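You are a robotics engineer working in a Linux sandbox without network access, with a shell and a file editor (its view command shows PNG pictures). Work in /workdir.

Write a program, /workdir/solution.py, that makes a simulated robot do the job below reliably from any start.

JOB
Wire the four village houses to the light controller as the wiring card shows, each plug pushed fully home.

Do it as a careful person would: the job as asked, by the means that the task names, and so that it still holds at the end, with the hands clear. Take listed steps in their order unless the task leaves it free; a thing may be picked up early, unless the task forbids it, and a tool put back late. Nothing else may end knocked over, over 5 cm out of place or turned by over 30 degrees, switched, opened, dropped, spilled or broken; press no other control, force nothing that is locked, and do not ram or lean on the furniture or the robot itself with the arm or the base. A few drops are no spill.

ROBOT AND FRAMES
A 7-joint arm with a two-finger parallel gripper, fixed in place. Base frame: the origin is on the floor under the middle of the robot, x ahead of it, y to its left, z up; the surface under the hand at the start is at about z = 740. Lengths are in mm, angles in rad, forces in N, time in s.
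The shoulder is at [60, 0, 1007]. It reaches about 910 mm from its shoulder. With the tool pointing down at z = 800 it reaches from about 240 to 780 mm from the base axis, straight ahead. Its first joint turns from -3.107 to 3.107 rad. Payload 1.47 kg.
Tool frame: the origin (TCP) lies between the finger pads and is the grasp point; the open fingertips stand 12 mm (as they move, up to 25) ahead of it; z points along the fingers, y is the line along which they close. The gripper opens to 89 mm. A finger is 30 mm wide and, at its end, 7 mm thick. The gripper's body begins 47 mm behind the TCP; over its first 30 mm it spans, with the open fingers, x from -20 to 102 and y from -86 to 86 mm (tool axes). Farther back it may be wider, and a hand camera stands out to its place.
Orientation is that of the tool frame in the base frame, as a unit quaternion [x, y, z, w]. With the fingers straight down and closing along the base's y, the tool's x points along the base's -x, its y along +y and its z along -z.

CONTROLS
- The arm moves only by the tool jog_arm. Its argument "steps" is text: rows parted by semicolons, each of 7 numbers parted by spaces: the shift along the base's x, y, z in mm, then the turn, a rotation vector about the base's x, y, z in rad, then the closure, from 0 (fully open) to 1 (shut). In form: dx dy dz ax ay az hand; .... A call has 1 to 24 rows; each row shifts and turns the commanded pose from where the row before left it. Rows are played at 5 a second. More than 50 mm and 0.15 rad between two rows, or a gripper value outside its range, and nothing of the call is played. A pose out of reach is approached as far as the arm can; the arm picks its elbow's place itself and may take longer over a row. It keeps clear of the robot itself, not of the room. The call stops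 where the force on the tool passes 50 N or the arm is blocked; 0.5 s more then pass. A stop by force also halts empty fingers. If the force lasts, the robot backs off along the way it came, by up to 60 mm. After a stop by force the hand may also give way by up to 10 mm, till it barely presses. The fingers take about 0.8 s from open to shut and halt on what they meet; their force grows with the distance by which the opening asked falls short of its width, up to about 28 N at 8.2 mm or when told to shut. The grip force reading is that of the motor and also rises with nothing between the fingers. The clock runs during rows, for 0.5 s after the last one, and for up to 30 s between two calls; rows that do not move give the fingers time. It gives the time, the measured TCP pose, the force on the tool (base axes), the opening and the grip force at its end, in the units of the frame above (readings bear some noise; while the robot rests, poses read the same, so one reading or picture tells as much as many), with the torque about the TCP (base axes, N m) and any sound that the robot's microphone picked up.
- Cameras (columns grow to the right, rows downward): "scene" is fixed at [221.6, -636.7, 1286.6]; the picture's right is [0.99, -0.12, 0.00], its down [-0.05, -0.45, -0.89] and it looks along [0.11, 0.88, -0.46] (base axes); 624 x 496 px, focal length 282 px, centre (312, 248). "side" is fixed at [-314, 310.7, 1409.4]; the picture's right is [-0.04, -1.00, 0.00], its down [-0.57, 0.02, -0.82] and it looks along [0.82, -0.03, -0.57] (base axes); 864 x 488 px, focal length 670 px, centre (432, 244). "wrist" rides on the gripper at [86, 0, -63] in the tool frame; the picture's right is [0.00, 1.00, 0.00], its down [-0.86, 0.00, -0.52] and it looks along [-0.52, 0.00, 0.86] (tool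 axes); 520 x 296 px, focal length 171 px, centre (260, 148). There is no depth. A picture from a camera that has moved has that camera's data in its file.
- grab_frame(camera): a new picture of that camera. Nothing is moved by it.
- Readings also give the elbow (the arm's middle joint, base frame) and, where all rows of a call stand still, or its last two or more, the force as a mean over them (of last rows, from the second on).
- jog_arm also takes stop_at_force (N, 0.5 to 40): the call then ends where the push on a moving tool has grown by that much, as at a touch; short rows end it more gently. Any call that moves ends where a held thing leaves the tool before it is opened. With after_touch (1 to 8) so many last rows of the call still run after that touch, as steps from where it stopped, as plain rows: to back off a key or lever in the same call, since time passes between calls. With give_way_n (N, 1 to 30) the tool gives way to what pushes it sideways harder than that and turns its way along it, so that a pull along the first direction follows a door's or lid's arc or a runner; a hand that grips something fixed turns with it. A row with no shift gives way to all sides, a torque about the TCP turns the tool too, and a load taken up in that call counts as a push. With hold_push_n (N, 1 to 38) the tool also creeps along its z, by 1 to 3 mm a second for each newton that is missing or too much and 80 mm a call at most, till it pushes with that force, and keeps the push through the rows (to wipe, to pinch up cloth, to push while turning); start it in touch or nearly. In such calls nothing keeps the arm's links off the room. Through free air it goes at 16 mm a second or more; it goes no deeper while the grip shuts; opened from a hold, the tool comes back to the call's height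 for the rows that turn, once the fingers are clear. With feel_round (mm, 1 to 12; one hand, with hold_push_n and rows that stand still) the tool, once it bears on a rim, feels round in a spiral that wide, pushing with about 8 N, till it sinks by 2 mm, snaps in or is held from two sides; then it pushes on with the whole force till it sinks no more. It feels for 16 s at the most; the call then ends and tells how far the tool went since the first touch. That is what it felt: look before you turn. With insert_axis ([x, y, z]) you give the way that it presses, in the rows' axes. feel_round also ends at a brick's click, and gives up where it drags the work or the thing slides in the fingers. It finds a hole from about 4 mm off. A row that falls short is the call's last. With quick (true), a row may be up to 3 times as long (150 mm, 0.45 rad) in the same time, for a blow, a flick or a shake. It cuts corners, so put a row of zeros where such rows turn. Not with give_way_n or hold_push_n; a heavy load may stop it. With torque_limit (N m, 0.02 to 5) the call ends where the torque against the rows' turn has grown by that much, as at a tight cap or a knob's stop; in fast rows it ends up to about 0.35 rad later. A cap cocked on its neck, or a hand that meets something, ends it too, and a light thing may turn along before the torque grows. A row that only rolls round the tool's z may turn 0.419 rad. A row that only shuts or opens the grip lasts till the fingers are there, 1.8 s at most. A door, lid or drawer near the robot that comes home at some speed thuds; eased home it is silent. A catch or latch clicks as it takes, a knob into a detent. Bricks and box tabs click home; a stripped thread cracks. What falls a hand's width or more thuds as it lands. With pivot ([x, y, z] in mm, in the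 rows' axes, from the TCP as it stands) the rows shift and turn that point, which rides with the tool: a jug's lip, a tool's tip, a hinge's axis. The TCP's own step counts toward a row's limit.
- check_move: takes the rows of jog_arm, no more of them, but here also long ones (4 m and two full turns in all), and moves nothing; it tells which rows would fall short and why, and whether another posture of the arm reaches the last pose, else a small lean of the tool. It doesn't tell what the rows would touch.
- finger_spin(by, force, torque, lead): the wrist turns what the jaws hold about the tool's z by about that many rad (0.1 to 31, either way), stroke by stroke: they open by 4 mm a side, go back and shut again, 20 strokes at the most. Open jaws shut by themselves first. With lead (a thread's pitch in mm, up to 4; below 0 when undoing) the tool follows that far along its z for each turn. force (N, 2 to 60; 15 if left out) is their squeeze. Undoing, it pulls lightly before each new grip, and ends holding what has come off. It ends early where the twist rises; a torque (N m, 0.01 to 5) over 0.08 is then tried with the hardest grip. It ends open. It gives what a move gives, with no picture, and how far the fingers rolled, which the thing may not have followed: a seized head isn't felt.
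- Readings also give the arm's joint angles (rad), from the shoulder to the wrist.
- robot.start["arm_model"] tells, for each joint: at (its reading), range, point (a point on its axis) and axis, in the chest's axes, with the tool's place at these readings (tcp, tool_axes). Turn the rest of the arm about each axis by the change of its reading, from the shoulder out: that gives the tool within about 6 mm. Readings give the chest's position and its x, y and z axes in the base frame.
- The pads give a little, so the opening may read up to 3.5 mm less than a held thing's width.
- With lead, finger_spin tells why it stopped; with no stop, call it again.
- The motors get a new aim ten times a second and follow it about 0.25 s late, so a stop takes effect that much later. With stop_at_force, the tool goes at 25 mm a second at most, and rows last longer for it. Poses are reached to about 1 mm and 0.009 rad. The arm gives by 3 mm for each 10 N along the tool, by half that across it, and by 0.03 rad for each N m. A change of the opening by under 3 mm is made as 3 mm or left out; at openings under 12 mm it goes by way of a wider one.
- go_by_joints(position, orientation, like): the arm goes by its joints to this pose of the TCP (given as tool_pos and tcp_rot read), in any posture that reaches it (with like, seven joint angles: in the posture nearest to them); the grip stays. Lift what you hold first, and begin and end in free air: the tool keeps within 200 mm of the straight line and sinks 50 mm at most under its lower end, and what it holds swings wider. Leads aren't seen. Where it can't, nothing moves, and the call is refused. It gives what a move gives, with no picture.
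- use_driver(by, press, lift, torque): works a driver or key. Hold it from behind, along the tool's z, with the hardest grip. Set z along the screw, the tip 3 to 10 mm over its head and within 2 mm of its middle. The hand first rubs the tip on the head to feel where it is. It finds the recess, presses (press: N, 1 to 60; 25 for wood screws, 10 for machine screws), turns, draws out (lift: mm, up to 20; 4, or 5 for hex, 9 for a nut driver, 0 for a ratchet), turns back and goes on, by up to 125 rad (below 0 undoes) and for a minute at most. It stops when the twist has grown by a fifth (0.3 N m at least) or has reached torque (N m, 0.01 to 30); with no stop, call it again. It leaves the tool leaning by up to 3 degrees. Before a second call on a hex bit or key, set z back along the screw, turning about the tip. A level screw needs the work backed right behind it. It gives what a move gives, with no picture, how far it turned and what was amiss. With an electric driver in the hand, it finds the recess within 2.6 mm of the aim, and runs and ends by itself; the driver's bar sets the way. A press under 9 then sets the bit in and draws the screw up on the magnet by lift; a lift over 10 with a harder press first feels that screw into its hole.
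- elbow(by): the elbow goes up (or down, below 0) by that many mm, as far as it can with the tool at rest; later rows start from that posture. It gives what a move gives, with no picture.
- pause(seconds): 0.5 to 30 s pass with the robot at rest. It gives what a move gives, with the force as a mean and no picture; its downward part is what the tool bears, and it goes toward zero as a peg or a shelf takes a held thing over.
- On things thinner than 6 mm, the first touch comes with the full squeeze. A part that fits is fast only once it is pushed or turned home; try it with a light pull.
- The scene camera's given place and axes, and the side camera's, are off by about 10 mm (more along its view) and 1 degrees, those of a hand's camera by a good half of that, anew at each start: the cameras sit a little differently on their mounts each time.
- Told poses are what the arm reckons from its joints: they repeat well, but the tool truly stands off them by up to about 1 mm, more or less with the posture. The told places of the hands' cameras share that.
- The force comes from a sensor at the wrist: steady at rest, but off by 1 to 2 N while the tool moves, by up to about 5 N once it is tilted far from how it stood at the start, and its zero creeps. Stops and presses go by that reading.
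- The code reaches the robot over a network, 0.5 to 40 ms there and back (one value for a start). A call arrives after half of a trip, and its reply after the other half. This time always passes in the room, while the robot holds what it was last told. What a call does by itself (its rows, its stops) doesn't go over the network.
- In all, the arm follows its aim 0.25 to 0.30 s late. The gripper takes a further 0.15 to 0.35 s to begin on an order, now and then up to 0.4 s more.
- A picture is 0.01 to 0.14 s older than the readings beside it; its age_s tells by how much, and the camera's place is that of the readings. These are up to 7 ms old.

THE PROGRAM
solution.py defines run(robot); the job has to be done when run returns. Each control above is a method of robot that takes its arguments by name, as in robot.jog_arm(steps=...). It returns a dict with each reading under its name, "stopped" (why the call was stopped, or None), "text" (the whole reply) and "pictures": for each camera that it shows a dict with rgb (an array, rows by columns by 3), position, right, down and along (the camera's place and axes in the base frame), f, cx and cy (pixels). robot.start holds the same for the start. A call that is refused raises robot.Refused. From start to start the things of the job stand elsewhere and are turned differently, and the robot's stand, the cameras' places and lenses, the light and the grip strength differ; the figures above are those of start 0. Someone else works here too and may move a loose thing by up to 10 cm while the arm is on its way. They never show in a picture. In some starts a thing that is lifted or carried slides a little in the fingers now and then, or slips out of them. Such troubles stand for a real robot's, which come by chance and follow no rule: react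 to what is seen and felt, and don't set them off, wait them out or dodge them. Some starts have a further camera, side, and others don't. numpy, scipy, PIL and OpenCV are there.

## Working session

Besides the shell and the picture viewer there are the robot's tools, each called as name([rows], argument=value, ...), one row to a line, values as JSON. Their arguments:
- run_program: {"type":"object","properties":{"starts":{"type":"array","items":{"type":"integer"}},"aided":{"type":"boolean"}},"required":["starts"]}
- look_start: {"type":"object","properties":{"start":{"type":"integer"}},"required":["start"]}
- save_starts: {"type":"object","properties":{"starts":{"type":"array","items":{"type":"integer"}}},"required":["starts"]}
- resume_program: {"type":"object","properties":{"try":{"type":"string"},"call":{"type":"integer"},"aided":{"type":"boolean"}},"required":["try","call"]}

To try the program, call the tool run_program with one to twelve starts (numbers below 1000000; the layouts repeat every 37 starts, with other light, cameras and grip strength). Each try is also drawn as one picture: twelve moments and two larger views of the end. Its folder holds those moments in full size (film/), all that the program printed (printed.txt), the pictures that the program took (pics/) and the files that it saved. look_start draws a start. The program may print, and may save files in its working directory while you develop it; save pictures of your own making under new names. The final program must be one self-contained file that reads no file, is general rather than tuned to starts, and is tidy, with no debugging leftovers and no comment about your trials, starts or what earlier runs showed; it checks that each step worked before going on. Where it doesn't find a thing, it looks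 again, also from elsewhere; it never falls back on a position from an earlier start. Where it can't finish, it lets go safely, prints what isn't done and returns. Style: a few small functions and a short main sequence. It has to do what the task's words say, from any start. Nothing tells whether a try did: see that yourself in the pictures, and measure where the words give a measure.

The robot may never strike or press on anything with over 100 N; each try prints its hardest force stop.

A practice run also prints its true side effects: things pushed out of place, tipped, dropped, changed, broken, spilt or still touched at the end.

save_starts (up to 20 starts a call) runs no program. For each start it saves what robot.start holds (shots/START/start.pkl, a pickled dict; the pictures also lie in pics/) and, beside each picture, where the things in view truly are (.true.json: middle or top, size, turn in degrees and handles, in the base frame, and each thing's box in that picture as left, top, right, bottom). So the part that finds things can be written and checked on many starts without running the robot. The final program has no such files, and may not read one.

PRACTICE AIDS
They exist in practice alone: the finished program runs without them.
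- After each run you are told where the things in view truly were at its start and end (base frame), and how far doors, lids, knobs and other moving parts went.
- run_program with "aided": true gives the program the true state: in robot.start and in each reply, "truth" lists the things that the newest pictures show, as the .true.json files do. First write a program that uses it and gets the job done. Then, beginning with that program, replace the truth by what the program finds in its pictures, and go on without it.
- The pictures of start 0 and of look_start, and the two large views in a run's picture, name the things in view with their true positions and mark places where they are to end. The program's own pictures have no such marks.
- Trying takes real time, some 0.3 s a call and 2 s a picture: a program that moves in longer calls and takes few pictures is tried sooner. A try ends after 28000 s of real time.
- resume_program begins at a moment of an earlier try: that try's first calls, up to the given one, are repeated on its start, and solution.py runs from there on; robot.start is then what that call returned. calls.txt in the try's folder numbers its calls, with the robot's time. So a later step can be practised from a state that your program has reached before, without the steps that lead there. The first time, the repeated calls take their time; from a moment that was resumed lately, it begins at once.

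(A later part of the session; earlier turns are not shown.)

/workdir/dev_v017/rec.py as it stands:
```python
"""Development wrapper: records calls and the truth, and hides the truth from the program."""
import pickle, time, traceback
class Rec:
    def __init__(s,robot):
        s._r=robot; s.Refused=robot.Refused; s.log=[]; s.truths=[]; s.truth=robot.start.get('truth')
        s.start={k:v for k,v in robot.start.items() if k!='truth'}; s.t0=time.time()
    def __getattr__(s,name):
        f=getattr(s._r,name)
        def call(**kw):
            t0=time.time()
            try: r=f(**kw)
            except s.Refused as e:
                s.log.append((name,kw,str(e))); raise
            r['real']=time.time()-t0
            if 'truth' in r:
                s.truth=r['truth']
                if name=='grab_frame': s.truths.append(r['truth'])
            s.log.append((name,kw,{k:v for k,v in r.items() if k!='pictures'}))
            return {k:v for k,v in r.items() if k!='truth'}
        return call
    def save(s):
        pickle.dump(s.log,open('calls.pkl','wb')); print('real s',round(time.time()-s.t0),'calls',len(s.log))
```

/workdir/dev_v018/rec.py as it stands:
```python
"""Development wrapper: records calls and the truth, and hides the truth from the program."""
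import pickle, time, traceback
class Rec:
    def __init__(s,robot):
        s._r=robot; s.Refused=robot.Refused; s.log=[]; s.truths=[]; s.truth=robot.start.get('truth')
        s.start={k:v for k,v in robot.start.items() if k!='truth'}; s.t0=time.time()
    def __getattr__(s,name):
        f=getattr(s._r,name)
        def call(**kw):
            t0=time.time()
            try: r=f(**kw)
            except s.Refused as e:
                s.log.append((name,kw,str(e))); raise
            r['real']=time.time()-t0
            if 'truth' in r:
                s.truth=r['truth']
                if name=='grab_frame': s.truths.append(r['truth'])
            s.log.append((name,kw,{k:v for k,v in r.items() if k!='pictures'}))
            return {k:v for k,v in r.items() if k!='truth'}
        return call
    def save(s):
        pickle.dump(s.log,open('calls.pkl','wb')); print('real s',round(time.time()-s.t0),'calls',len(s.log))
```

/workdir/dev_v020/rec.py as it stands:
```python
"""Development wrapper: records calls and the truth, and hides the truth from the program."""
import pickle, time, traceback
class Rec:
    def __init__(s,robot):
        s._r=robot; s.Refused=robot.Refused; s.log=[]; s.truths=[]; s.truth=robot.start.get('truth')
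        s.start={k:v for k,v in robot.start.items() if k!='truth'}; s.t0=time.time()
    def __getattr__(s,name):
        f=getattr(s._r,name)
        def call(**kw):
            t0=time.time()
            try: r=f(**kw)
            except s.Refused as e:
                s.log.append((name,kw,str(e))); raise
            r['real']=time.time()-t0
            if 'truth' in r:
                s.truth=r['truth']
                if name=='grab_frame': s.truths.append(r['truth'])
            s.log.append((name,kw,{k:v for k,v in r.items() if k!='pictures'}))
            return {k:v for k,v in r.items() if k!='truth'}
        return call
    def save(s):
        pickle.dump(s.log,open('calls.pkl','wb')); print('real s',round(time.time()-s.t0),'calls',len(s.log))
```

run_program(starts=[108,111,140,147,143,145,158,162,165,166,167,170])

```text
start 108: the program ran to its end; ended at 908 s after 596 calls; force stops 0; side effects: none; picture: runs/021_start108/film.png
truly, at the start (base frame, mm): white lead middle [310.0, 448.0, 743.0]; white plug middle [408.0, 331.0, 746.0], turned 52.0 degrees; white plug middle [437.0, 364.0, 746.0], turned 45.0 degrees; green lead middle [570.0, 64.0, 742.0]; green plug middle [453.0, 162.0, 746.0], turned 42.0 degrees; green plug middle [485.0, 192.0, 746.0], turned 42.0 degrees; red lead middle [341.0, 488.0, 743.0]; red plug middle [471.0, 410.0, 746.0], turned 66.0 degrees; red plug middle [490.0, 449.0, 746.0], turned 67.0 degrees; blue lead middle [693.0, 181.0, 742.0]; blue plug middle [589.0, 280.0, 746.0], turned 54.0 degrees; blue plug middle [615.0, 315.0, 746.0], turned 54.0 degrees
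truly, at the end (base frame, mm): white lead middle [328.0, 442.0, 755.0]; white plug middle [518.0, 438.0, 780.0], turned 133.0 degrees; white plug middle [338.0, 618.0, 780.0], turned 136.0 degrees; green lead middle [431.0, 379.0, 760.0]; green plug middle [420.0, 537.0, 780.0], turned -45.0 degrees; green plug middle [584.0, 373.0, 780.0], turned -46.0 degrees; red lead middle [486.0, 373.0, 761.0]; red plug middle [650.0, 307.0, 780.0], turned 135.0 degrees; red plug middle [484.0, 468.0, 780.0], turned -46.0 degrees; blue lead middle [558.0, 248.0, 760.0]; blue plug middle [551.0, 406.0, 780.0], turned -45.0 degrees; blue plug middle [731.0, 225.0, 780.0], turned -46.0 degrees; wiring card middle [741.0, 611.0, 917.0], turned -39.0 degrees
red lead: the plug did not go into its socket
white lead: a move was stopped
All eight plugs are home.

start 111: the program ran to its end; ended at 933 s after 576 calls; force stops 0; side effects: none; picture: runs/021_start111/film.png
truly, at the start (base frame, mm): white lead middle [332.0, 421.0, 742.0]; white plug middle [427.0, 300.0, 746.0], turned 46.0 degrees; white plug middle [457.0, 333.0, 746.0], turned 46.0 degrees; green lead middle [553.0, 145.0, 742.0]; green plug middle [401.0, 156.0, 746.0], turned 78.0 degrees; green plug middle [410.0, 199.0, 746.0], turned 78.0 degrees; red lead middle [252.0, 569.0, 742.0]; red plug middle [374.0, 475.0, 746.0], turned 49.0 degrees; red plug middle [377.0, 490.0, 746.0], turned 57.0 degrees; blue lead middle [643.0, 189.0, 743.0]; blue plug middle [498.0, 228.0, 746.0], turned 71.0 degrees; blue plug middle [512.0, 270.0, 746.0], turned 71.0 degrees
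truly, at the end (base frame, mm): white lead middle [321.0, 441.0, 755.0]; white plug middle [483.0, 403.0, 780.0], turned 135.0 degrees; white plug middle [303.0, 583.0, 780.0], turned 136.0 degrees; green lead middle [353.0, 352.0, 754.0]; green plug middle [384.0, 502.0, 780.0], turned -46.0 degrees; green plug middle [548.0, 338.0, 780.0], turned -46.0 degrees; red lead middle [479.0, 344.0, 755.0]; red plug middle [615.0, 272.0, 780.0], turned 135.0 degrees; red plug middle [451.0, 435.0, 780.0], turned 135.0 degrees; blue lead middle [601.0, 211.0, 760.0]; blue plug middle [516.0, 370.0, 780.0], turned -45.0 degrees; blue plug middle [696.0, 190.0, 780.0], turned -45.0 degrees
white lead: the plug did not go into its socket
All eight plugs are home.

start 140: the program ran to its end; ended at 1201 s after 735 calls; force stops 0; side effects: none; picture: runs/021_start140/film.png
truly, at the start (base frame, mm): white lead middle [-47.0, 302.0, 742.0]; white plug middle [100.0, 260.0, 746.0], turned 82.0 degrees; white plug middle [106.0, 303.0, 746.0], turned 82.0 degrees; green lead middle [552.0, 297.0, 742.0]; green plug middle [399.0, 294.0, 746.0], turned 83.0 degrees; green plug middle [404.0, 338.0, 746.0], turned 83.0 degrees; red lead middle [97.0, 449.0, 742.0]; red plug middle [222.0, 377.0, 746.0], turned 53.0 degrees; red plug middle [249.0, 412.0, 746.0], turned 52.0 degrees; blue lead middle [447.0, 461.0, 742.0]; blue plug middle [296.0, 480.0, 746.0], turned 75.0 degrees; blue plug middle [307.0, 523.0, 746.0], turned 75.0 degrees
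truly, at the end (base frame, mm): white lead middle [85.0, 499.0, 756.0]; white plug middle [207.0, 526.0, 780.0], turned -180.0 degrees; white plug middle [-48.0, 527.0, 780.0], turned 0.0 degrees; green lead middle [184.0, 438.0, 757.0]; green plug middle [67.0, 527.0, 780.0], turned 0.0 degrees; green plug middle [299.0, 526.0, 780.0], turned 2.0 degrees; red lead middle [251.0, 466.0, 756.0]; red plug middle [393.0, 527.0, 780.0], turned -180.0 degrees; red plug middle [161.0, 527.0, 780.0], turned 180.0 degrees; blue lead middle [378.0, 391.0, 753.0]; blue plug middle [253.0, 527.0, 780.0], turned 0.0 degrees; blue plug middle [508.0, 527.0, 780.0], turned -1.0 degrees
green lead: a place is out of reach
green lead: a place is out of reach
green lead: a place is out of reach
green lead: a place is out of reach
green lead: the plug did not go into its socket
green lead: a place is out of reach
All eight plugs are home.

start 147: the program ran to its end; ended at 1009 s after 610 calls; force stops 0; side effects: none; picture: runs/021_start147/film.png
truly, at the start (base frame, mm): white lead middle [282.0, 110.0, 742.0]; white plug middle [319.0, -38.0, 746.0], turned 22.0 degrees; white plug middle [360.0, -21.0, 746.0], turned 22.0 degrees; green lead middle [381.0, -407.0, 742.0]; green plug middle [336.0, -261.0, 746.0], turned 9.0 degrees; green plug middle [379.0, -254.0, 746.0], turned 9.0 degrees; red lead middle [485.0, 75.0, 742.0]; red plug middle [458.0, -67.0, 746.0], turned -19.0 degrees; red plug middle [500.0, -81.0, 746.0], turned -19.0 degrees; blue lead middle [453.0, -269.0, 742.0]; blue plug middle [359.0, -149.0, 746.0], turned 30.0 degrees; blue plug middle [397.0, -127.0, 746.0], turned 29.0 degrees; wiring card middle [799.0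, -22.0, 917.0], turned -87.0 degrees
truly, at the end (base frame, mm): white lead middle [420.0, 29.0, 769.0]; white plug middle [525.0, -57.0, 780.0], turned 87.0 degrees; white plug middle [527.0, 197.0, 780.0], turned -89.0 degrees; green lead middle [389.0, -24.0, 759.0]; green plug middle [527.0, 83.0, 780.0], turned -89.0 degrees; green plug middle [527.0, -149.0, 780.0], turned -90.0 degrees; red lead middle [439.0, -116.0, 760.0]; red plug middle [527.0, -243.0, 780.0], turned 89.0 degrees; red plug middle [527.0, -11.0, 780.0], turned 90.0 degrees; blue lead middle [459.0, -222.0, 761.0]; blue plug middle [526.0, -103.0, 780.0], turned -92.0 degrees; blue plug middle [527.0, -358.0, 780.0], turned 90.0 degrees; wiring card middle [799.0, -22.0, 917.0], turned -87.0 degrees
blue lead: a move was stopped
blue lead: a move was stopped
white lead: the plug did not go into its socket
All eight plugs are home.

start 143: the program ran to its end; ended at 988 s after 575 calls; force stops 0; side effects: none; picture: runs/021_start143/film.png
truly, at the start (base frame, mm): white lead middle [386.0, 338.0, 742.0]; white plug middle [480.0, 218.0, 746.0], turned 45.0 degrees; white plug middle [511.0, 250.0, 746.0], turned 45.0 degrees; green lead middle [619.0, -72.0, 742.0]; green plug middle [507.0, 32.0, 746.0], turned 39.0 degrees; green plug middle [541.0, 60.0, 746.0], turned 39.0 degrees; red lead middle [345.0, 448.0, 742.0]; red plug middle [455.0, 342.0, 746.0], turned 54.0 degrees; red plug middle [480.0, 378.0, 746.0], turned 54.0 degrees; blue lead middle [742.0, 81.0, 742.0]; blue plug middle [624.0, 163.0, 746.0], turned 64.0 degrees; blue plug middle [643.0, 202.0, 746.0], turned 64.0 degrees
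truly, at the end (base frame, mm): white lead middle [444.0, 411.0, 766.0]; white plug middle [374.0, 513.0, 780.0], turned 135.0 degrees; white plug middle [554.0, 332.0, 780.0], turned -45.0 degrees; green lead middle [429.0, 264.0, 756.0]; green plug middle [455.0, 431.0, 780.0], turned -45.0 degrees; green plug middle [619.0, 267.0, 780.0], turned -46.0 degrees; red lead middle [541.0, 240.0, 755.0]; red plug middle [686.0, 201.0, 780.0], turned 135.0 degrees; red plug middle [521.0, 365.0, 780.0], turned 135.0 degrees; blue lead middle [578.0, 119.0, 754.0]; blue plug middle [587.0, 300.0, 780.0], turned -45.0 degrees; blue plug middle [767.0, 119.0, 780.0], turned -45.0 degrees
blue lead: something lies under the fingers
All eight plugs are home.

start 145: the program ran to its end; ended at 1032 s after 616 calls; force stops 0; side effects: none; picture: runs/021_start145/film.png
truly, at the start (base frame, mm): white lead middle [310.0, 448.0, 743.0]; white plug middle [408.0, 331.0, 746.0], turned 52.0 degrees; white plug middle [437.0, 364.0, 746.0], turned 45.0 degrees; green lead middle [570.0, 64.0, 742.0]; green plug middle [453.0, 162.0, 746.0], turned 42.0 degrees; green plug middle [485.0, 192.0, 746.0], turned 42.0 degrees; red lead middle [341.0, 488.0, 743.0]; red plug middle [471.0, 410.0, 746.0], turned 66.0 degrees; red plug middle [490.0, 449.0, 746.0], turned 67.0 degrees; blue lead middle [693.0, 181.0, 742.0]; blue plug middle [589.0, 280.0, 746.0], turned 54.0 degrees; blue plug middle [615.0, 315.0, 746.0], turned 54.0 degrees
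truly, at the end (base frame, mm): white lead middle [381.0, 518.0, 754.0]; white plug middle [518.0, 438.0, 780.0], turned 134.0 degrees; white plug middle [338.0, 618.0, 780.0], turned 135.0 degrees; green lead middle [405.0, 374.0, 779.0]; green plug middle [419.0, 537.0, 780.0], turned -45.0 degrees; green plug middle [584.0, 373.0, 780.0], turned -43.0 degrees; red lead middle [486.0, 319.0, 758.0]; red plug middle [650.0, 307.0, 780.0], turned 135.0 degrees; red plug middle [486.0, 471.0, 780.0], turned 136.0 degrees; blue lead middle [535.0, 246.0, 758.0]; blue plug middle [551.0, 406.0, 780.0], turned -45.0 degrees; blue plug middle [731.0, 226.0, 780.0], turned -46.0 degrees
red lead: the fingers missed the cable
All eight plugs are home.

start 158: the program ran to its end; ended at 757 s after 461 calls; force stops 0; side effects: none; picture: runs/021_start158/film.png
truly, at the start (base frame, mm): white lead middle [122.0, 555.0, 742.0]; white plug middle [230.0, 447.0, 746.0], turned 53.0 degrees; white plug middle [256.0, 482.0, 746.0], turned 53.0 degrees; green lead middle [519.0, 146.0, 742.0]; green plug middle [389.0, 226.0, 746.0], turned 50.0 degrees; green plug middle [417.0, 260.0, 746.0], turned 50.0 degrees; red lead middle [293.0, 606.0, 742.0]; red plug middle [367.0, 472.0, 746.0], turned 37.0 degrees; red plug middle [402.0, 499.0, 746.0], turned 37.0 degrees; blue lead middle [635.0, 266.0, 742.0]; blue plug middle [518.0, 349.0, 746.0], turned 63.0 degrees; blue plug middle [538.0, 388.0, 746.0], turned 63.0 degrees
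truly, at the end (base frame, mm): white lead middle [297.0, 467.0, 756.0]; white plug middle [483.0, 474.0, 780.0], turned 135.0 degrees; white plug middle [303.0, 654.0, 780.0], turned 136.0 degrees; green lead middle [380.0, 402.0, 759.0]; green plug middle [548.0, 409.0, 780.0], turned -46.0 degrees; green plug middle [385.0, 572.0, 780.0], turned -44.0 degrees; red lead middle [434.0, 327.0, 753.0]; red plug middle [615.0, 342.0, 780.0], turned 138.0 degrees; red plug middle [451.0, 505.0, 779.0], turned 136.0 degrees; blue lead middle [507.0, 267.0, 755.0]; blue plug middle [516.0, 441.0, 780.0], turned -45.0 degrees; blue plug middle [696.0, 261.0, 780.0], turned -46.0 degrees
red lead: a move was stopped
All eight plugs are home.

start 162: the program ran to its end; ended at 699 s after 441 calls; force stops 0; side effects: none; picture: runs/021_start162/film.png
truly, at the start (base frame, mm): white lead middle [188.0, 300.0, 740.0]; white plug middle [331.0, 248.0, 746.0], turned 79.0 degrees; white plug middle [340.0, 291.0, 746.0], turned 79.0 degrees; green lead middle [584.0, -4.0, 742.0]; green plug middle [468.0, 96.0, 746.0], turned 41.0 degrees; green plug middle [501.0, 125.0, 746.0], turned 41.0 degrees; red lead middle [261.0, 418.0, 742.0]; red plug middle [406.0, 368.0, 746.0], turned 79.0 degrees; red plug middle [414.0, 411.0, 746.0], turned 79.0 degrees; blue lead middle [589.0, 158.0, 742.0]; blue plug middle [439.0, 187.0, 746.0], turned 71.0 degrees; blue plug middle [453.0, 229.0, 746.0], turned 71.0 degrees
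truly, at the end (base frame, mm): white lead middle [333.0, 360.0, 757.0]; white plug middle [519.0, 368.0, 780.0], turned 135.0 degrees; white plug middle [338.0, 548.0, 780.0], turned 135.0 degrees; green lead middle [416.0, 274.0, 759.0]; green plug middle [420.0, 467.0, 780.0], turned -45.0 degrees; green plug middle [584.0, 302.0, 780.0], turned -45.0 degrees; red lead middle [453.0, 246.0, 756.0]; red plug middle [650.0, 236.0, 780.0], turned 135.0 degrees; red plug middle [486.0, 400.0, 780.0], turned 135.0 degrees; blue lead middle [605.0, 217.0, 759.0]; blue plug middle [732.0, 155.0, 780.0], turned -44.0 degrees; blue plug middle [551.0, 335.0, 780.0], turned 135.0 degrees
red lead: a move was stopped
All eight plugs are home.

start 165: the program ran to its end; ended at 772 s after 481 calls; force stops 0; side effects: none; picture: runs/021_start165/film.png
truly, at the start (base frame, mm): white lead middle [284.0, -30.0, 742.0]; white plug middle [295.0, -182.0, 746.0], turned 13.0 degrees; white plug middle [338.0, -172.0, 746.0], turned 13.0 degrees; green lead middle [310.0, -429.0, 742.0]; green plug middle [268.0, -281.0, 746.0], turned 8.0 degrees; green plug middle [312.0, -276.0, 746.0], turned 8.0 degrees; red lead middle [403.0, 64.0, 742.0]; red plug middle [390.0, -88.0, 746.0], turned 3.0 degrees; red plug middle [434.0, -85.0, 746.0], turned 3.0 degrees; blue lead middle [506.0, -531.0, 742.0]; blue plug middle [463.0, -400.0, 746.0], turned 34.0 degrees; blue plug middle [499.0, -376.0, 746.0], turned 34.0 degrees
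truly, at the end (base frame, mm): white lead middle [432.0, -32.0, 761.0]; white plug middle [527.0, 98.0, 780.0], turned 90.0 degrees; white plug middle [527.0, -157.0, 780.0], turned 89.0 degrees; green lead middle [398.0, -93.0, 759.0]; green plug middle [526.0, -16.0, 780.0], turned -92.0 degrees; green plug middle [526.0, -249.0, 780.0], turned -92.0 degrees; red lead middle [434.0, -214.0, 771.0]; red plug middle [526.0, -343.0, 780.0], turned 90.0 degrees; red plug middle [527.0, -111.0, 780.0], turned 90.0 degrees; blue lead middle [394.0, -313.0, 755.0]; blue plug middle [526.0, -203.0, 780.0], turned -90.0 degrees; blue plug middle [526.0, -458.0, 780.0], turned -91.0 degrees
blue lead: the fingers missed the cable
blue lead: the cable is nowhere free
All eight plugs are home.

start 166: the program ran to its end; ended at 712 s after 438 calls; force stops 0; side effects: none; picture: runs/021_start166/film.png
truly, at the start (base frame, mm): white lead middle [290.0, 422.0, 742.0]; white plug middle [310.0, 271.0, 746.0], turned 16.0 degrees; white plug middle [353.0, 283.0, 746.0], turned 16.0 degrees; green lead middle [632.0, 19.0, 742.0]; green plug middle [498.0, 93.0, 746.0], turned 53.0 degrees; green plug middle [525.0, 128.0, 746.0], turned 53.0 degrees; red lead middle [390.0, 456.0, 742.0]; red plug middle [478.0, 331.0, 746.0], turned 43.0 degrees; red plug middle [510.0, 361.0, 746.0], turned 43.0 degrees; blue lead middle [612.0, 119.0, 742.0]; blue plug middle [492.0, 214.0, 746.0], turned 43.0 degrees; blue plug middle [524.0, 244.0, 746.0], turned 43.0 degrees
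truly, at the end (base frame, mm): white lead middle [325.0, 376.0, 757.0]; white plug middle [518.0, 368.0, 780.0], turned 133.0 degrees; white plug middle [338.0, 548.0, 781.0], turned 135.0 degrees; green lead middle [404.0, 286.0, 754.0]; green plug middle [420.0, 466.0, 780.0], turned -45.0 degrees; green plug middle [584.0, 303.0, 780.0], turned -46.0 degrees; red lead middle [537.0, 244.0, 757.0]; red plug middle [650.0, 236.0, 780.0], turned 136.0 degrees; red plug middle [486.0, 400.0, 780.0], turned 135.0 degrees; blue lead middle [576.0, 181.0, 763.0]; blue plug middle [551.0, 335.0, 780.0], turned -44.0 degrees; blue plug middle [732.0, 155.0, 780.0], turned -45.0 degrees
white lead: a move was stopped
All eight plugs are home.

start 167: the program ran to its end; ended at 778 s after 478 calls; force stops 0; side effects: none; picture: runs/021_start167/film.png
truly, at the start (base frame, mm): white lead middle [208.0, 343.0, 742.0]; white plug middle [323.0, 241.0, 746.0], turned 57.0 degrees; white plug middle [347.0, 278.0, 746.0], turned 57.0 degrees; green lead middle [673.0, 48.0, 743.0]; green plug middle [543.0, 134.0, 746.0], turned 48.0 degrees; green plug middle [576.0, 162.0, 746.0], turned 45.0 degrees; red lead middle [362.0, 440.0, 742.0]; red plug middle [455.0, 318.0, 746.0], turned 46.0 degrees; red plug middle [486.0, 350.0, 746.0], turned 46.0 degrees; blue lead middle [685.0, 110.0, 743.0]; blue plug middle [593.0, 231.0, 746.0], turned 30.0 degrees; blue plug middle [630.0, 253.0, 746.0], turned 26.0 degrees
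truly, at the end (base frame, mm): white lead middle [331.0, 362.0, 756.0]; white plug middle [519.0, 368.0, 780.0], turned 135.0 degrees; white plug middle [338.0, 548.0, 780.0], turned 135.0 degrees; green lead middle [471.0, 263.0, 765.0]; green plug middle [584.0, 302.0, 780.0], turned 136.0 degrees; green plug middle [420.0, 466.0, 780.0], turned 136.0 degrees; red lead middle [563.0, 251.0, 768.0]; red plug middle [650.0, 236.0, 780.0], turned 135.0 degrees; red plug middle [486.0, 400.0, 780.0], turned -45.0 degrees; blue lead middle [542.0, 169.0, 760.0]; blue plug middle [551.0, 335.0, 780.0], turned -45.0 degrees; blue plug middle [731.0, 155.0, 780.0], turned -48.0 degrees
All eight plugs are home.

start 170: the program ran to its end; ended at 675 s after 428 calls; force stops 0; side effects: none; picture: runs/021_start170/film.png
truly, at the start (base frame, mm): white lead middle [288.0, 353.0, 742.0]; white plug middle [285.0, 200.0, 746.0], turned 7.0 degrees; white plug middle [329.0, 205.0, 746.0], turned 7.0 degrees; green lead middle [645.0, -96.0, 742.0]; green plug middle [516.0, -14.0, 746.0], turned 49.0 degrees; green plug middle [544.0, 20.0, 746.0], turned 49.0 degrees; red lead middle [387.0, 402.0, 746.0]; red plug middle [450.0, 281.0, 746.0], turned 13.0 degrees; red plug middle [493.0, 291.0, 746.0], turned 13.0 degrees; blue lead middle [748.0, -15.0, 742.0]; blue plug middle [620.0, 49.0, 746.0], turned 72.0 degrees; blue plug middle [633.0, 91.0, 746.0], turned 72.0 degrees
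truly, at the end (base frame, mm): white lead middle [370.0, 259.0, 758.0]; white plug middle [554.0, 261.0, 779.0], turned -44.0 degrees; white plug middle [374.0, 442.0, 780.0], turned 135.0 degrees; green lead middle [440.0, 180.0, 754.0]; green plug middle [455.0, 361.0, 780.0], turned -45.0 degrees; green plug middle [619.0, 197.0, 780.0], turned -45.0 degrees; red lead middle [557.0, 161.0, 758.0]; red plug middle [685.0, 130.0, 780.0], turned 135.0 degrees; red plug middle [521.0, 294.0, 780.0], turned 135.0 degrees; blue lead middle [596.0, 54.0, 757.0]; blue plug middle [767.0, 49.0, 780.0], turned -46.0 degrees; blue plug middle [586.0, 229.0, 780.0], turned -45.0 degrees
blue lead: something lies under the fingers
All eight plugs are home.
```

```bash
cd /workdir && cat tmp/judge.py | head -60; ls runs/021_start108 | head -20; cat runs/021_start108/printed.txt
```

```text
import sys,glob,re
for d in sorted(sum((glob.glob(f'runs/{p}_start*') for p in sys.argv[1:]),[])): print(d, open(d+'/printed.txt').read()[-200:].replace('\n',' | '))
calls.txt
film
film.png
pics
printed.txt
solution.py
red lead: the plug did not go into its socket
white lead: a move was stopped
All eight plugs are home.
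```

View /workdir/runs/021_start108/film.png

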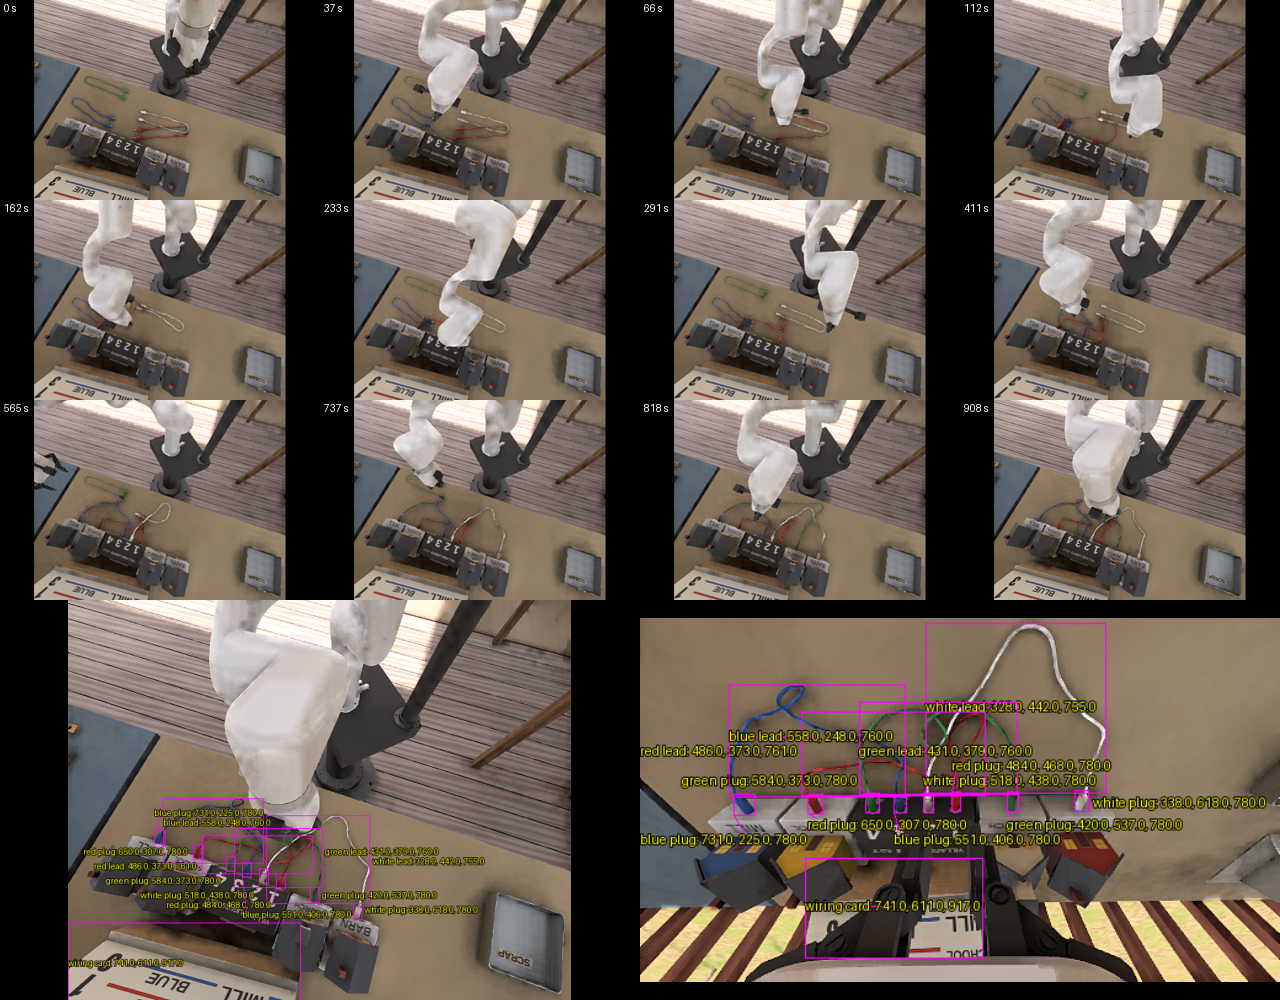

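```bash
cd /workdir && cat > tmp/depth.py <<'E'
"""usage: depth.py  < lines 'start: w x y; w x y; g..'   prints each plug's offset from the line through the others"""
import sys, numpy as np
U={'w':(-278,-23),'g':(-163,69),'r':(-69,163),'b':(23,278)}
for line in sys.stdin:
    if not line.strip(): continue
    name,rest=line.split(':')
    P=np.array([float(x) for x in rest.replace(',',' ').split()]).reshape(8,2)
    cols='wwggrrbb'
    best=None
    for drop in range(8):
        Q=np.delete(P,drop,0); c=Q.mean(0); d=np.linalg.svd(Q-c)[2]
        e=abs((Q-c)@d[1]).max()
        if best is None or e<best[0]: best=(e,c,d)
    e,c,d=best
    n=d[1]*np.sign(d[1]@c); u=np.array([n[1],-n[0]])
    us=(P-P.mean(0))@u; ns=(P-c)@n
    ok=all(np.allclose(sorted(us[[i,i+1]]),U[cols[i]],atol=2.5) for i in range(0,8,2))
    o=np.argsort(us)
    print(name,'wiring ok' if ok else 'WRONG',' '.join(f"{cols[k]}{us[k]:.0f}:{ns[k]:+.1f}" for k in o))
E
python3 tmp/depth.py <<'E'
108: 518 438 338 618 420 537 584 373 650 307 484 468 551 406 731 225
111: 483 403 303 583 384 502 548 338 615 272 451 435 516 370 696 190
140: 207 526 -48 527 67 527 299 526 393 527 161 527 253 527 508 527
147: 525 -57 527 197 527 83 527 -149 527 -243 527 -11 526 -103 527 -358
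143: 374 513 554 332 455 431 619 267 686 201 521 365 587 300 767 119
145: 518 438 338 618 419 537 584 373 650 307 486 471 551 406 731 226
158: 483 474 303 654 548 409 385 572 615 342 451 505 516 441 696 261
162: 519 368 338 548 420 467 584 302 650 236 486 400 732 155 551 335
165: 527 98 527 -157 526 -16 526 -249 526 -343 527 -111 526 -203 526 -458
166: 518 368 338 548 420 466 584 303 650 236 486 400 551 335 732 155
167: 519 368 338 548 584 302 420 466 650 236 486 400 551 335 731 155
170: 554 261 374 442 455 361 619 197 685 130 521 294 767 49 586 229
E
cat tmp/calls.py; head -5 runs/021_start108/calls.txt | cut -c1-300; grep -n -i "snap" runs/021_start108/calls.txt | cut -c1-200 | head -20
```

```text
108 wiring ok w-278:-0.4 g-163:+0.3 r-69:-3.2 w-23:-0.4 b23:+0.3 g69:+0.3 r163:+0.3 b278:-0.5
111 wiring ok w-278:+0.0 g-163:+0.0 r-69:+0.0 w-23:+0.0 b23:-0.0 g69:-0.0 r163:+0.7 b278:-0.0
140 wiring ok w-278:+0.1 g-163:+0.2 r-69:+0.3 w-23:-0.7 b23:+0.3 g69:-0.6 r163:+0.5 b278:+0.6
147 wiring ok w-277:+0.1 g-163:+0.1 r-69:+0.1 w-23:-1.9 b23:-0.9 g69:+0.1 r163:+0.2 b278:+0.2
143 wiring ok w-278:+0.4 g-163:-0.3 r-70:-0.3 w-23:-0.3 b23:+0.4 g69:-0.3 r163:+0.4 b278:-0.4
145 wiring ok w-278:-0.1 g-163:-0.3 r-69:+0.3 w-23:-0.5 b23:+0.2 g70:+0.1 r163:-0.0 b277:-0.2
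158 wiring ok w-278:+0.0 g-162:+0.0 r-68:-0.7 w-24:+0.0 b23:-0.0 g68:-0.0 r163:-0.0 b278:-0.0
162 wiring ok w-278:-0.4 g-163:+0.4 r-69:-0.3 w-23:+0.4 b23:-0.3 g70:-0.3 r163:-0.3 b278:+0.4
165 wiring ok w-278:-0.1 g-164:-0.9 r-69:+0.4 w-23:+0.5 b23:-0.4 g69:-0.3 r163:-0.1 b278:+0.2
166 wiring ok w-278:+0.2 g-162:+0.0 r-69:-0.0 w-24:-0.1 b23:-0.1 g69:+0.5 r163:-0.3 b278:+0.3
167 wiring ok w-278:-0.0 g-162:+0.0 r-69:+0.0 w-23:+0.7 b23:+0.0 g70:+0.0 r163:+0.0 b277:+0.0
170 wiring ok w-278:+0.3 g-163:+0.3 r-69:-0.4 w-22:-0.4 b23:-0.4 g69:+0.3 r163:-0.4 b278:+0.3
import pickle,sys,numpy as np
np.set_printoptions(precision=2,suppress=True,linewidth=200)
L=pickle.load(open(f'runs/{sys.argv[1]}/calls.pkl','rb'))
a=int(sys.argv[2]) if len(sys.argv)>2 else 0; b=int(sys.argv[3]) if len(sys.argv)>3 else len(L)
for i,(n,kw,r) in list(enumerate(L))[a:b]:
    if isinstance(r,str): print(i+1,n,'REFUSED',{k:np.round(v,2).tolist() for k,v in kw.items() if k!='steps'},r); continue
    if n=='grab_frame': print(i+1,n); continue
    s=''
    if 'like' in kw: s='like-q %.2f'%np.abs(np.array(kw['like'])-r['joint angles']).max()
    if 'steps' in kw: s='%dx[%s] %s'%(kw['steps'].count(';')+1,' '.join('%.2f'%float(x) for x in kw['steps'].split(';')[0].split()),{k:v for k,v in kw.items() if k!='steps'})
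    print(i+1,n,'t',r.get('t'),np.array(r['tool_pos']),np.array(r['joint angles']),'F',r['ft_force'],'w',r['grip_width'],s,r['stopped'] or '')
1 0.8 s jog_arm
2 2.5 s jog_arm
3 2.5 s grab_frame
4 4.8 s jog_arm
5 4.8 s grab_frame
```

```bash
cd /workdir && cat dev/wrapper.py; cat dev/p8_log.py; ls runs/021_start108/pics | wc -l; ls runs/021_start108/pics | head -6; cat runs/021_start108/pics/$(ls runs/021_start108/pics | grep json | sed -n 10p); awk '{print $1,$2,$4}' runs/021_start108/calls.txt | sed -n 20,200p | tr '\n' ';' | sed 's/jog_arm/j/g; s/grab_frame/G/g'
```

```text
import sys; sys.path.insert(0,'/workdir/dev')
from rec import Rec
import core
def run(robot):
    r=Rec(robot)
    try: core.run(r)
    finally: r.save()


# ---- development only
np.set_printoptions(precision=1, suppress=True, linewidth=200)
_PAL = np.array([[255,80,0],[0,0,255],[255,255,255],[0,200,0],[70,90,110],[0,0,0]], np.uint8)
_count = [0]
def LOG(tag, *things):
    out = []
    for k, t in enumerate(things):
        if isinstance(t, Plan):
            im = np.ascontiguousarray(_PAL[t.labels])
            for p in things[k + 1]:
                c = placed(np.array([[-12.5,-8,0],[13.5,-8,0],[25,0,0],[13.5,8,0],[-12.5,8,0]]), np.array([[*p.p[:2], p.heading]]))[0,:,:2] - t.corner
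                cv2.polylines(im, [np.rint(c).astype(np.int32)], True, (0,255,255), 1)
            _count[0] += 1; name = '%03d_%s' % (_count[0], tag)
            cv2.imwrite(name + '.png', im[::-1]); out.append(name)
            import pickle; t.labels = t.labels.astype(np.uint8); pickle.dump((t.labels, t.corner), open(name + '.pkl', 'wb'))
        elif isinstance(t, View):
            _count[0] += 1; name = '%03d_%s' % (_count[0], tag)
            cv2.imwrite(name + '.png', t.rgb[:, :, ::-1]); out.append(name)
        elif isinstance(t, list) and t and isinstance(t[0], Plug):
            out.append(' '.join('%s(%.0f,%.0f,%.0f|%.2f)' % (p.colour[0], *p.p[:2], np.degrees(wrap(p.heading)), p.score) for p in t))
        elif isinstance(t, float):
            out.append('%.2f' % t)
        else:
            out.append(t)
    with open('log.txt', 'a') as f: print(tag, *out, file=f)
166
000_scene.json
000_scene.png
000_side.json
000_side.png
000_wrist.json
000_wrist.png
{"position": [394.2, 247.5, 1086.6], "right": [-0.8589, 0.512, 0.0013], "down": [0.0895, 0.1475, 0.985], "along": [0.5042, 0.8462, -0.1726], "f": 170.9, "cx": 260.0, "cy": 148.0, "age_s": 0.049}20 27.0 j;21 27.0 G;22 31.3 j;23 31.3 G;24 32.6 elbow;25 34.9 j;26 34.9 G;27 35.8 elbow;28 37.5 j;29 37.5 G;30 38.4 elbow;31 39.9 j;32 40.0 G;33 41.2 elbow;34 48.5 j;35 49.8 j;36 50.8 j;37 52.0 j;38 52.0 G;39 53.3 j;40 54.1 j;41 54.8 j;42 55.6 j;43 57.3 j;44 59.1 j;45 62.9 j;46 66.0 j;47 71.8 j;48 75.8 j;49 79.5 j;50 80.4 j;51 81.6 j;52 82.3 j;53 83.1 j;54 83.8 j;55 84.6 j;56 85.3 j;57 86.1 j;58 87.0 j;59 88.8 j;60 93.6 j;61 95.3 j;62 98.5 j;63 98.5 G;64 99.3 elbow;65 100.9 j;66 100.9 G;67 102.5 j;68 102.5 G;69 104.0 j;70 104.1 G;71 112.2 j;72 115.0 j;73 115.9 j;74 117.0 j;75 118.2 j;76 118.9 j;77 119.7 j;78 120.4 j;79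 122.7 j;80 124.5 j;81 127.3 j;82 135.8 j;83 138.9 j;84 140.4 j;85 146.2 j;86 149.0 j;87 149.0 G;88 149.9 elbow;89 151.6 j;90 151.6 G;91 152.4 elbow;92 154.0 j;93 154.0 G;94 154.9 elbow;95 156.4 j;96 156.4 G;97 157.3 elbow;98 161.3 j;99 162.2 j;100 163.4 j;101 163.4 G;102 164.5 j;103 165.2 j;104 166.0 j;105 166.7 j;106 168.5 j;107 170.2 j;108 173.9 j;109 176.7 j;110 182.0 j;111 187.5 j;112 191.2 j;113 192.1 j;114 192.8 j;115 193.6 j;116 194.4 j;117 195.5 j;118 196.3 j;119 197.0 j;120 197.8 j;121 198.5 j;122 199.5 j;123 200.6 j;124 201.3 j;125 202.1 j;126 202.8 j;127 204.0 j;128 204.9 j;129 205.7 j;130 206.4 j;131 207.2 j;132 208.1 j;133 209.2 j;134 210.1 j;135 210.9 j;136 212.0 j;137 212.8 j;138 213.6 j;139 214.3 j;140 215.1 j;141 216.0 j;142 217.0 j;143 217.7 j;144 218.9 j;145 219.6 j;146 220.4 j;147 221.1 j;148 221.9 j;149 222.8 j;150 223.8 j;151 224.6 j;152 225.3 j;153 226.1 j;154 226.8 j;155 228.0 j;156 228.8 j;157 229.7 j;158 230.4 j;159 231.2 j;160 231.9 j;161 232.7 j;162 233.4 j;163 234.2 j;164 234.9 j;165 235.9 j;166 237.5 j;167 239.3 j;168 243.8 j;169 245.4 j;170 250.8 j;171 251.7 j;172 252.5 j;173 252.5 G;174 253.3 elbow;175 254.1 j;176 256.4 j;177 257.2 j;178 257.2 G;179 258.0 j;180 259.5 j;181 261.1 j;182 261.1 G;183 263.3 j;184 268.6 j;185 269.4 j;186 270.5 j;187 271.7 j;188 272.6 j;189 273.3 j;190 274.1 j;191 274.9 j;192 276.6 j;193 278.2 j;194 278.9 j;195 279.7 j;196 281.0 j;197 285.9 j;198 287.6 j;199 290.8 j;200 290.8 G;
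```

```bash
cd /workdir && sed -n '/^def push/,/^# ------.*pulling/p' dev/p5_work.py; cat tmp/closeview.py
```

```text
def push(arm):
    """Pushes the held plug ahead in steps, giving way to the sides, and then takes the load off it.
    Returns "home" once it has snapped in and goes no deeper, "blocked" or "stiff"."""
    rest, shift, snapped, depths, forces = arm.force, 8 * N, False, [], []
    outcome = None
    while outcome is None:
        arm.move(arm.target + shift, step=4)
        force = arm.force - rest
        depths.append(arm.p[1])
        forces.append(-force[1])
        shift = 3 * N + (0.3 * force * [1, 0, 1]).clip(-1.5, 1.5)
        gain, too_deep = depths[-1] - depths[np.argmax(np.array(forces) > 2.5)], depths[-1] > DEEPEST_N
        LOG("  push", depths[-1], force, "SNAP" * ("snap" in arm.reply["text"]))
        if snapped and (depths[-1] - depths[-2] < 0.6 and forces[-1] > 14 or forces[-1] > 26 or too_deep):
            outcome = "home"
        snapped = snapped or "snap" in arm.reply["text"]
        if not snapped and forces[-1] > 16 and gain < 1.2:
            outcome = "blocked"
        elif not snapped and (forces[-1] > 36 or too_deep):
            outcome = "stiff"
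    arm.move(arm.target - max(forces[-1], 0) / 2.2 * N, step=6)
    return outcome


def insert(arm, eye, u, held):
    """Feels for the socket with the pin, pushes the plug home and lets go of it."""
    roll = roll_at(arm, u)
    front = np.array([u, -30, SOCKET_H]) - attitude(np.pi / 2, LEAN, roll) @ held
    arm.move(front - 25 * N + 8 * UP, roll=roll, stop_at_force=TUG)
    LOG("inhand", eye.look(), arm.width, arm.reply["joint angles"])
    for aside, up in ((0, 0), (0, 3), (0, -3), (0, 6), (3, 1), (-3, 1)):
        arm.settle(front + aside * U + up * UP, np.pi / 2, LEAN, roll)
        outcome = push(arm)
        LOG("outcome", outcome, aside, up)
        if outcome == "home":
            return release(arm)
        arm.line(np.r_[arm.target[0], front[1], arm.target[2]], step=6)
        if outcome == "stiff":
            break
    raise Stuck("the plug did not go into its socket")


def holds_fast(arm, colour, u):
    """Tries the plug in a socket with a light pull; one that comes out is laid on the table."""
    roll = roll_at(arm, u)
    p = grip_place(Plug(colour, np.array([u, SEATED, SOCKET_H]), np.pi / 2, 1), roll)
    hover(arm, p, np.pi / 2, roll)
    rest = arm.force
    pinch(arm, p, np.pi / 2, roll)
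    start = arm.target
    while arm.width > 11 and arm.target[1] > start[1] - 7:
        arm.move(arm.target - N)
        LOG("  pull", arm.p[1], arm.force - rest)
        if (arm.force - rest)[1] > 2.5:
            arm.move(start)
            release(arm)
            return True
    lay_down(arm)
    return False


def check_sockets(arm, eye, wiring, home):
    """Looks down on all sockets and brings home up to date; where the look leaves a doubt, the hand decides."""
    arm.opening, views = FULL_OPENING, []
    for u in sorted((-220, 0, 220), reverse=bool(arm.p[0] > 0)):
        arm.travel(np.array([u, -100, LANE_H + 15]), -np.pi / 2, -0.45)
        views.append(eye.look())
        arm.unwind()
    import pickle; pickle.dump((eye.fit, [tuple(v) for v in views], home), open('final.pkl', 'wb'))  # LOG
    plan = Plan(eye, views, -330, 330, SOCKET_H)
    seats = {(u, colour): plan.seat(colour, u) for colour, sockets in wiring.items() for u in sockets}
    usual, last = np.median([SEATED] + [n for n in seats.values() if n is not None]), len(home) == len(SOCKETS)
    LOG("seats", plan, [], sorted(seats.items()))
    for (u, colour), n in seats.items():
        if (u in home) != (n is not None) or last and n < usual - 2:
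            LOG("TEST", u, n)
            try:
                fast = holds_fast(arm, colour, u)
            except Stuck:
                fast = u in home and n is not None
                lay_down(arm)
            LOG("FAST", fast)
            home.pop(u, None)
            if fast:
                home[u] = colour


# ---------------------------------------------------------------- pulling a plug into the open
import sys,glob,pickle,cv2,numpy as np
sys.path.insert(0,'tmp'); from mont import mont
def pic_at(d,t):
    L=pickle.load(open(d+'/calls.pkl','rb')); g=[i for i,c in enumerate(L) if c[0]=='grab_frame']
    fs=sorted(glob.glob(d+'/pics/*_wrist.png'),key=lambda f:int(f.split('/')[-1].split('_')[0]))[1:]
    k=max(k for k,i in enumerate(g) if L[i-1][2]['t']<=t+0.01); return cv2.imread(fs[k])
def fit(im,h=400): return cv2.resize(im,None,fx=h/im.shape[0],fy=h/im.shape[0],interpolation=cv2.INTER_CUBIC)
if __name__=='__main__':
    row1=np.hstack([fit(pic_at('runs/020_start118',52.5)[:200,130:390]),fit(cv2.imread('runs/020_start118/003_close.png')),fit(pic_at('runs/020_start134',329.1)[:200,130:390]),fit(cv2.imread('runs/020_start134/014_close.png'))])
    row2=np.hstack([fit(cv2.imread(f)[130:290,170:350]) for f in ('runs/020_start111/015_inhand.png','runs/020_start111/019_inhand.png',sorted(glob.glob('runs/020_start106/*inhand.png'))[-2])])
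    w=max(row1.shape[1],row2.shape[1]); cv2.imwrite('tmp/a.png',np.vstack([cv2.copyMakeBorder(r,0,0,0,w-r.shape[1],0) for r in (row1,row2)]))
```

```bash
cd /workdir && cat > tmp/endpics.py <<'E'
import sys,glob,cv2,numpy as np
def pics(d):
    fs=sorted(glob.glob(d+'/pics/*_wrist.png'),key=lambda f:int(f.split('/')[-1].split('_')[0]))[1:]
    g=[(int(l.split()[0]),float(l.split()[1])) for l in open(d+'/calls.txt') if 'grab_frame' in l]
    return dict(zip([k for k,_ in g],fs))
if __name__=='__main__':
    ims=[]
    for a in sys.argv[1:]:
        d,k=a.split(':'); P=pics('runs/'+d); k=int(k)
        f=P[k] if k>0 else list(P.values())[k]
        im=cv2.resize(cv2.imread(f),None,fx=1.5,fy=1.5,interpolation=cv2.INTER_CUBIC); cv2.putText(im,a,(5,15),0,0.5,(0,255,255)); ims.append(im)
    if len(ims)%2: ims.append(ims[0]*0)
    cv2.imwrite('tmp/a.png',np.vstack([np.hstack(ims[i:i+2]) for i in range(0,len(ims),2)]))
E
python3 tmp/endpics.py 021_start108:178 021_start108:-2 021_start147:-2 021_start145:-2; for s in 108 147; do awk '{print $1,$2,$4}' runs/021_start$s/calls.txt | tail -48 | tr '\n' ';' | sed 's/jog_arm/j/g; s/grab_frame/G/g'; echo; done
```

```text
549 833.2 j;550 835.0 j;551 838.6 j;552 844.0 j;553 847.6 j;554 851.3 j;555 852.0 j;556 852.8 j;557 853.5 j;558 854.3 j;559 855.5 j;560 856.3 j;561 857.1 j;562 857.8 j;563 858.6 j;564 859.3 j;565 860.1 j;566 861.0 j;567 863.0 j;568 867.9 j;569 869.5 j;570 875.0 j;571 876.0 j;572 876.7 j;573 876.7 G;574 877.6 j;575 879.2 j;576 879.9 j;577 880.0 G;578 880.7 j;579 882.3 j;580 883.0 j;581 883.0 G;582 884.4 j;583 889.8 j;584 890.5 j;585 891.9 j;586 893.0 j;587 893.9 j;588 894.7 j;589 896.4 j;590 898.0 j;591 898.7 j;592 899.7 j;593 900.4 j;594 902.0 j;595 906.9 j;596 908.4 j;
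563 945.7 j;564 946.6 j;565 947.4 j;566 948.1 j;567 949.2 j;568 950.0 j;569 950.7 j;570 951.4 j;571 952.1 j;572 952.9 j;573 953.6 j;574 954.3 j;575 955.1 j;576 956.0 j;577 958.0 j;578 962.7 j;579 964.3 j;580 969.7 j;581 970.4 j;582 971.1 j;583 971.1 G;584 972.0 elbow;585 972.7 j;586 975.0 j;587 975.9 j;588 975.9 G;589 976.8 j;590 978.3 j;591 979.8 j;592 979.8 G;593 981.5 elbow;594 983.6 j;595 988.9 j;596 989.7 j;597 991.0 j;598 992.1 j;599 992.8 j;600 993.5 j;601 994.3 j;602 995.0 j;603 996.7 j;604 998.5 j;605 999.2 j;606 999.9 j;607 1000.7 j;608 1002.6 j;609 1007.5 j;610 1008.9 j;
```

View /workdir/tmp/a.png

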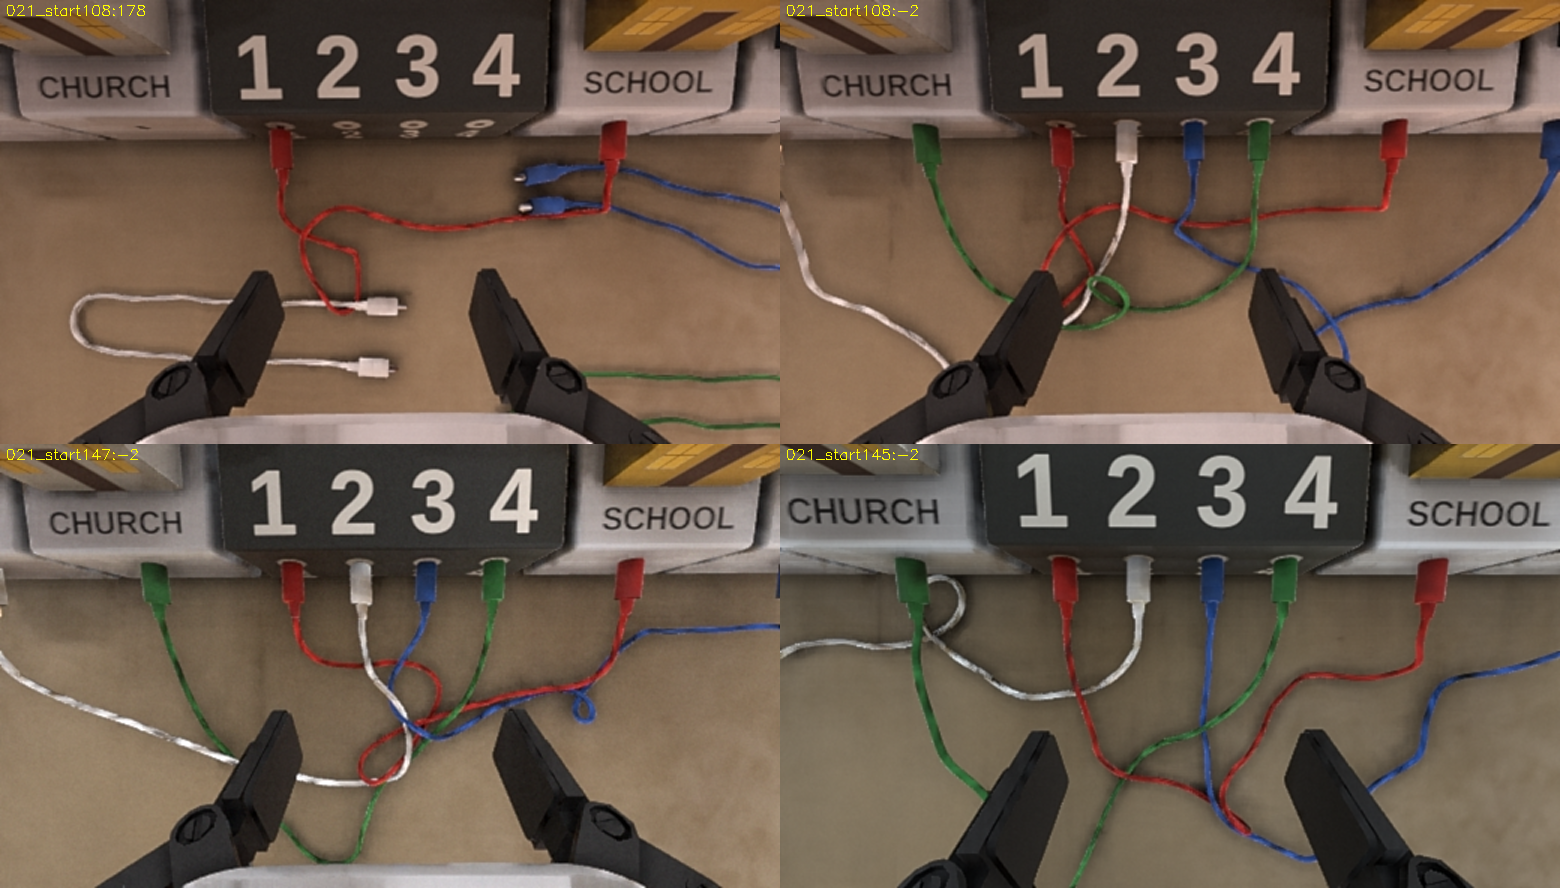

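```bash
cd /workdir && cp solution.py tmp/solution_v021.py && cp dev/wrapper.py solution.py && grep -h -A9 "inhand" runs/020_start113/log.txt | grep -E "push|outcome" | head -32; grep -c TEST runs/0{17,18,19,20}_start*/log.txt | grep -v ":0"
```

```text
  push -32.93 [ 1.  -0.1 -0.7] 
  push -30.81 [-0.1 -3.4  1.5] 
  push -29.75 [ 0.6 -6.1  1.5] 
  push -28.12 [ -0.6 -10.    3.1] 
  push -25.15 [-0.1 -9.2  1.2] SNAP
  push -23.53 [ -0.7 -12.4   2.6] 
  push -23.39 [ -1.1 -17.4   3.6] 
outcome home 0 0
  push -33.25 [ 5.  -3.3  3.7] 
  push -31.13 [ 0.9 -3.5 -1.3] 
  push -29.51 [-0.7 -6.5  0.4] 
  push -27.74 [ -2.9 -10.5   2.3] 
  push -26.32 [ -0.9 -10.8   0.9] 
  push -23.92 [ -0.2 -11.    1. ] SNAP
  push -23.78 [ -4.1 -19.1   3.8] 
outcome home 0 0
  push -33.88 [ 2.2 -1.3  0.1] 
  push -32.61 [ 2.  -4.   0.4] 
  push -30.77 [ 0.8 -8.1  1.9] 
  push -29.57 [  1.3 -12.5   3.2] 
  push -25.75 [  1.  -10.7   0.8] SNAP
  push -25.19 [  0.6 -16.3   1.3] 
outcome home 0 0
  push -34.27 [ 1.1 -1.2 -0.5] 
  push -32.78 [ 2.  -3.4 -0.9] 
  push -32.00 [-1.3 -8.5  2.1] 
  push -30.73 [ -1.2 -11.7   3.3] 
  push -29.88 [ -1.8 -15.    3. ] 
  push -29.03 [ -2.4 -18.8   3.2] 
  push -25.07 [  0.1 -15.1   0.2] SNAP
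  push -24.86 [ -2.6 -21.8   3.2] 
outcome home 0 0
runs/019_start105/log.txt:1
runs/019_start732/log.txt:1
runs/020_start106/log.txt:1
runs/020_start127/log.txt:1
runs/020_start131/log.txt:1
```

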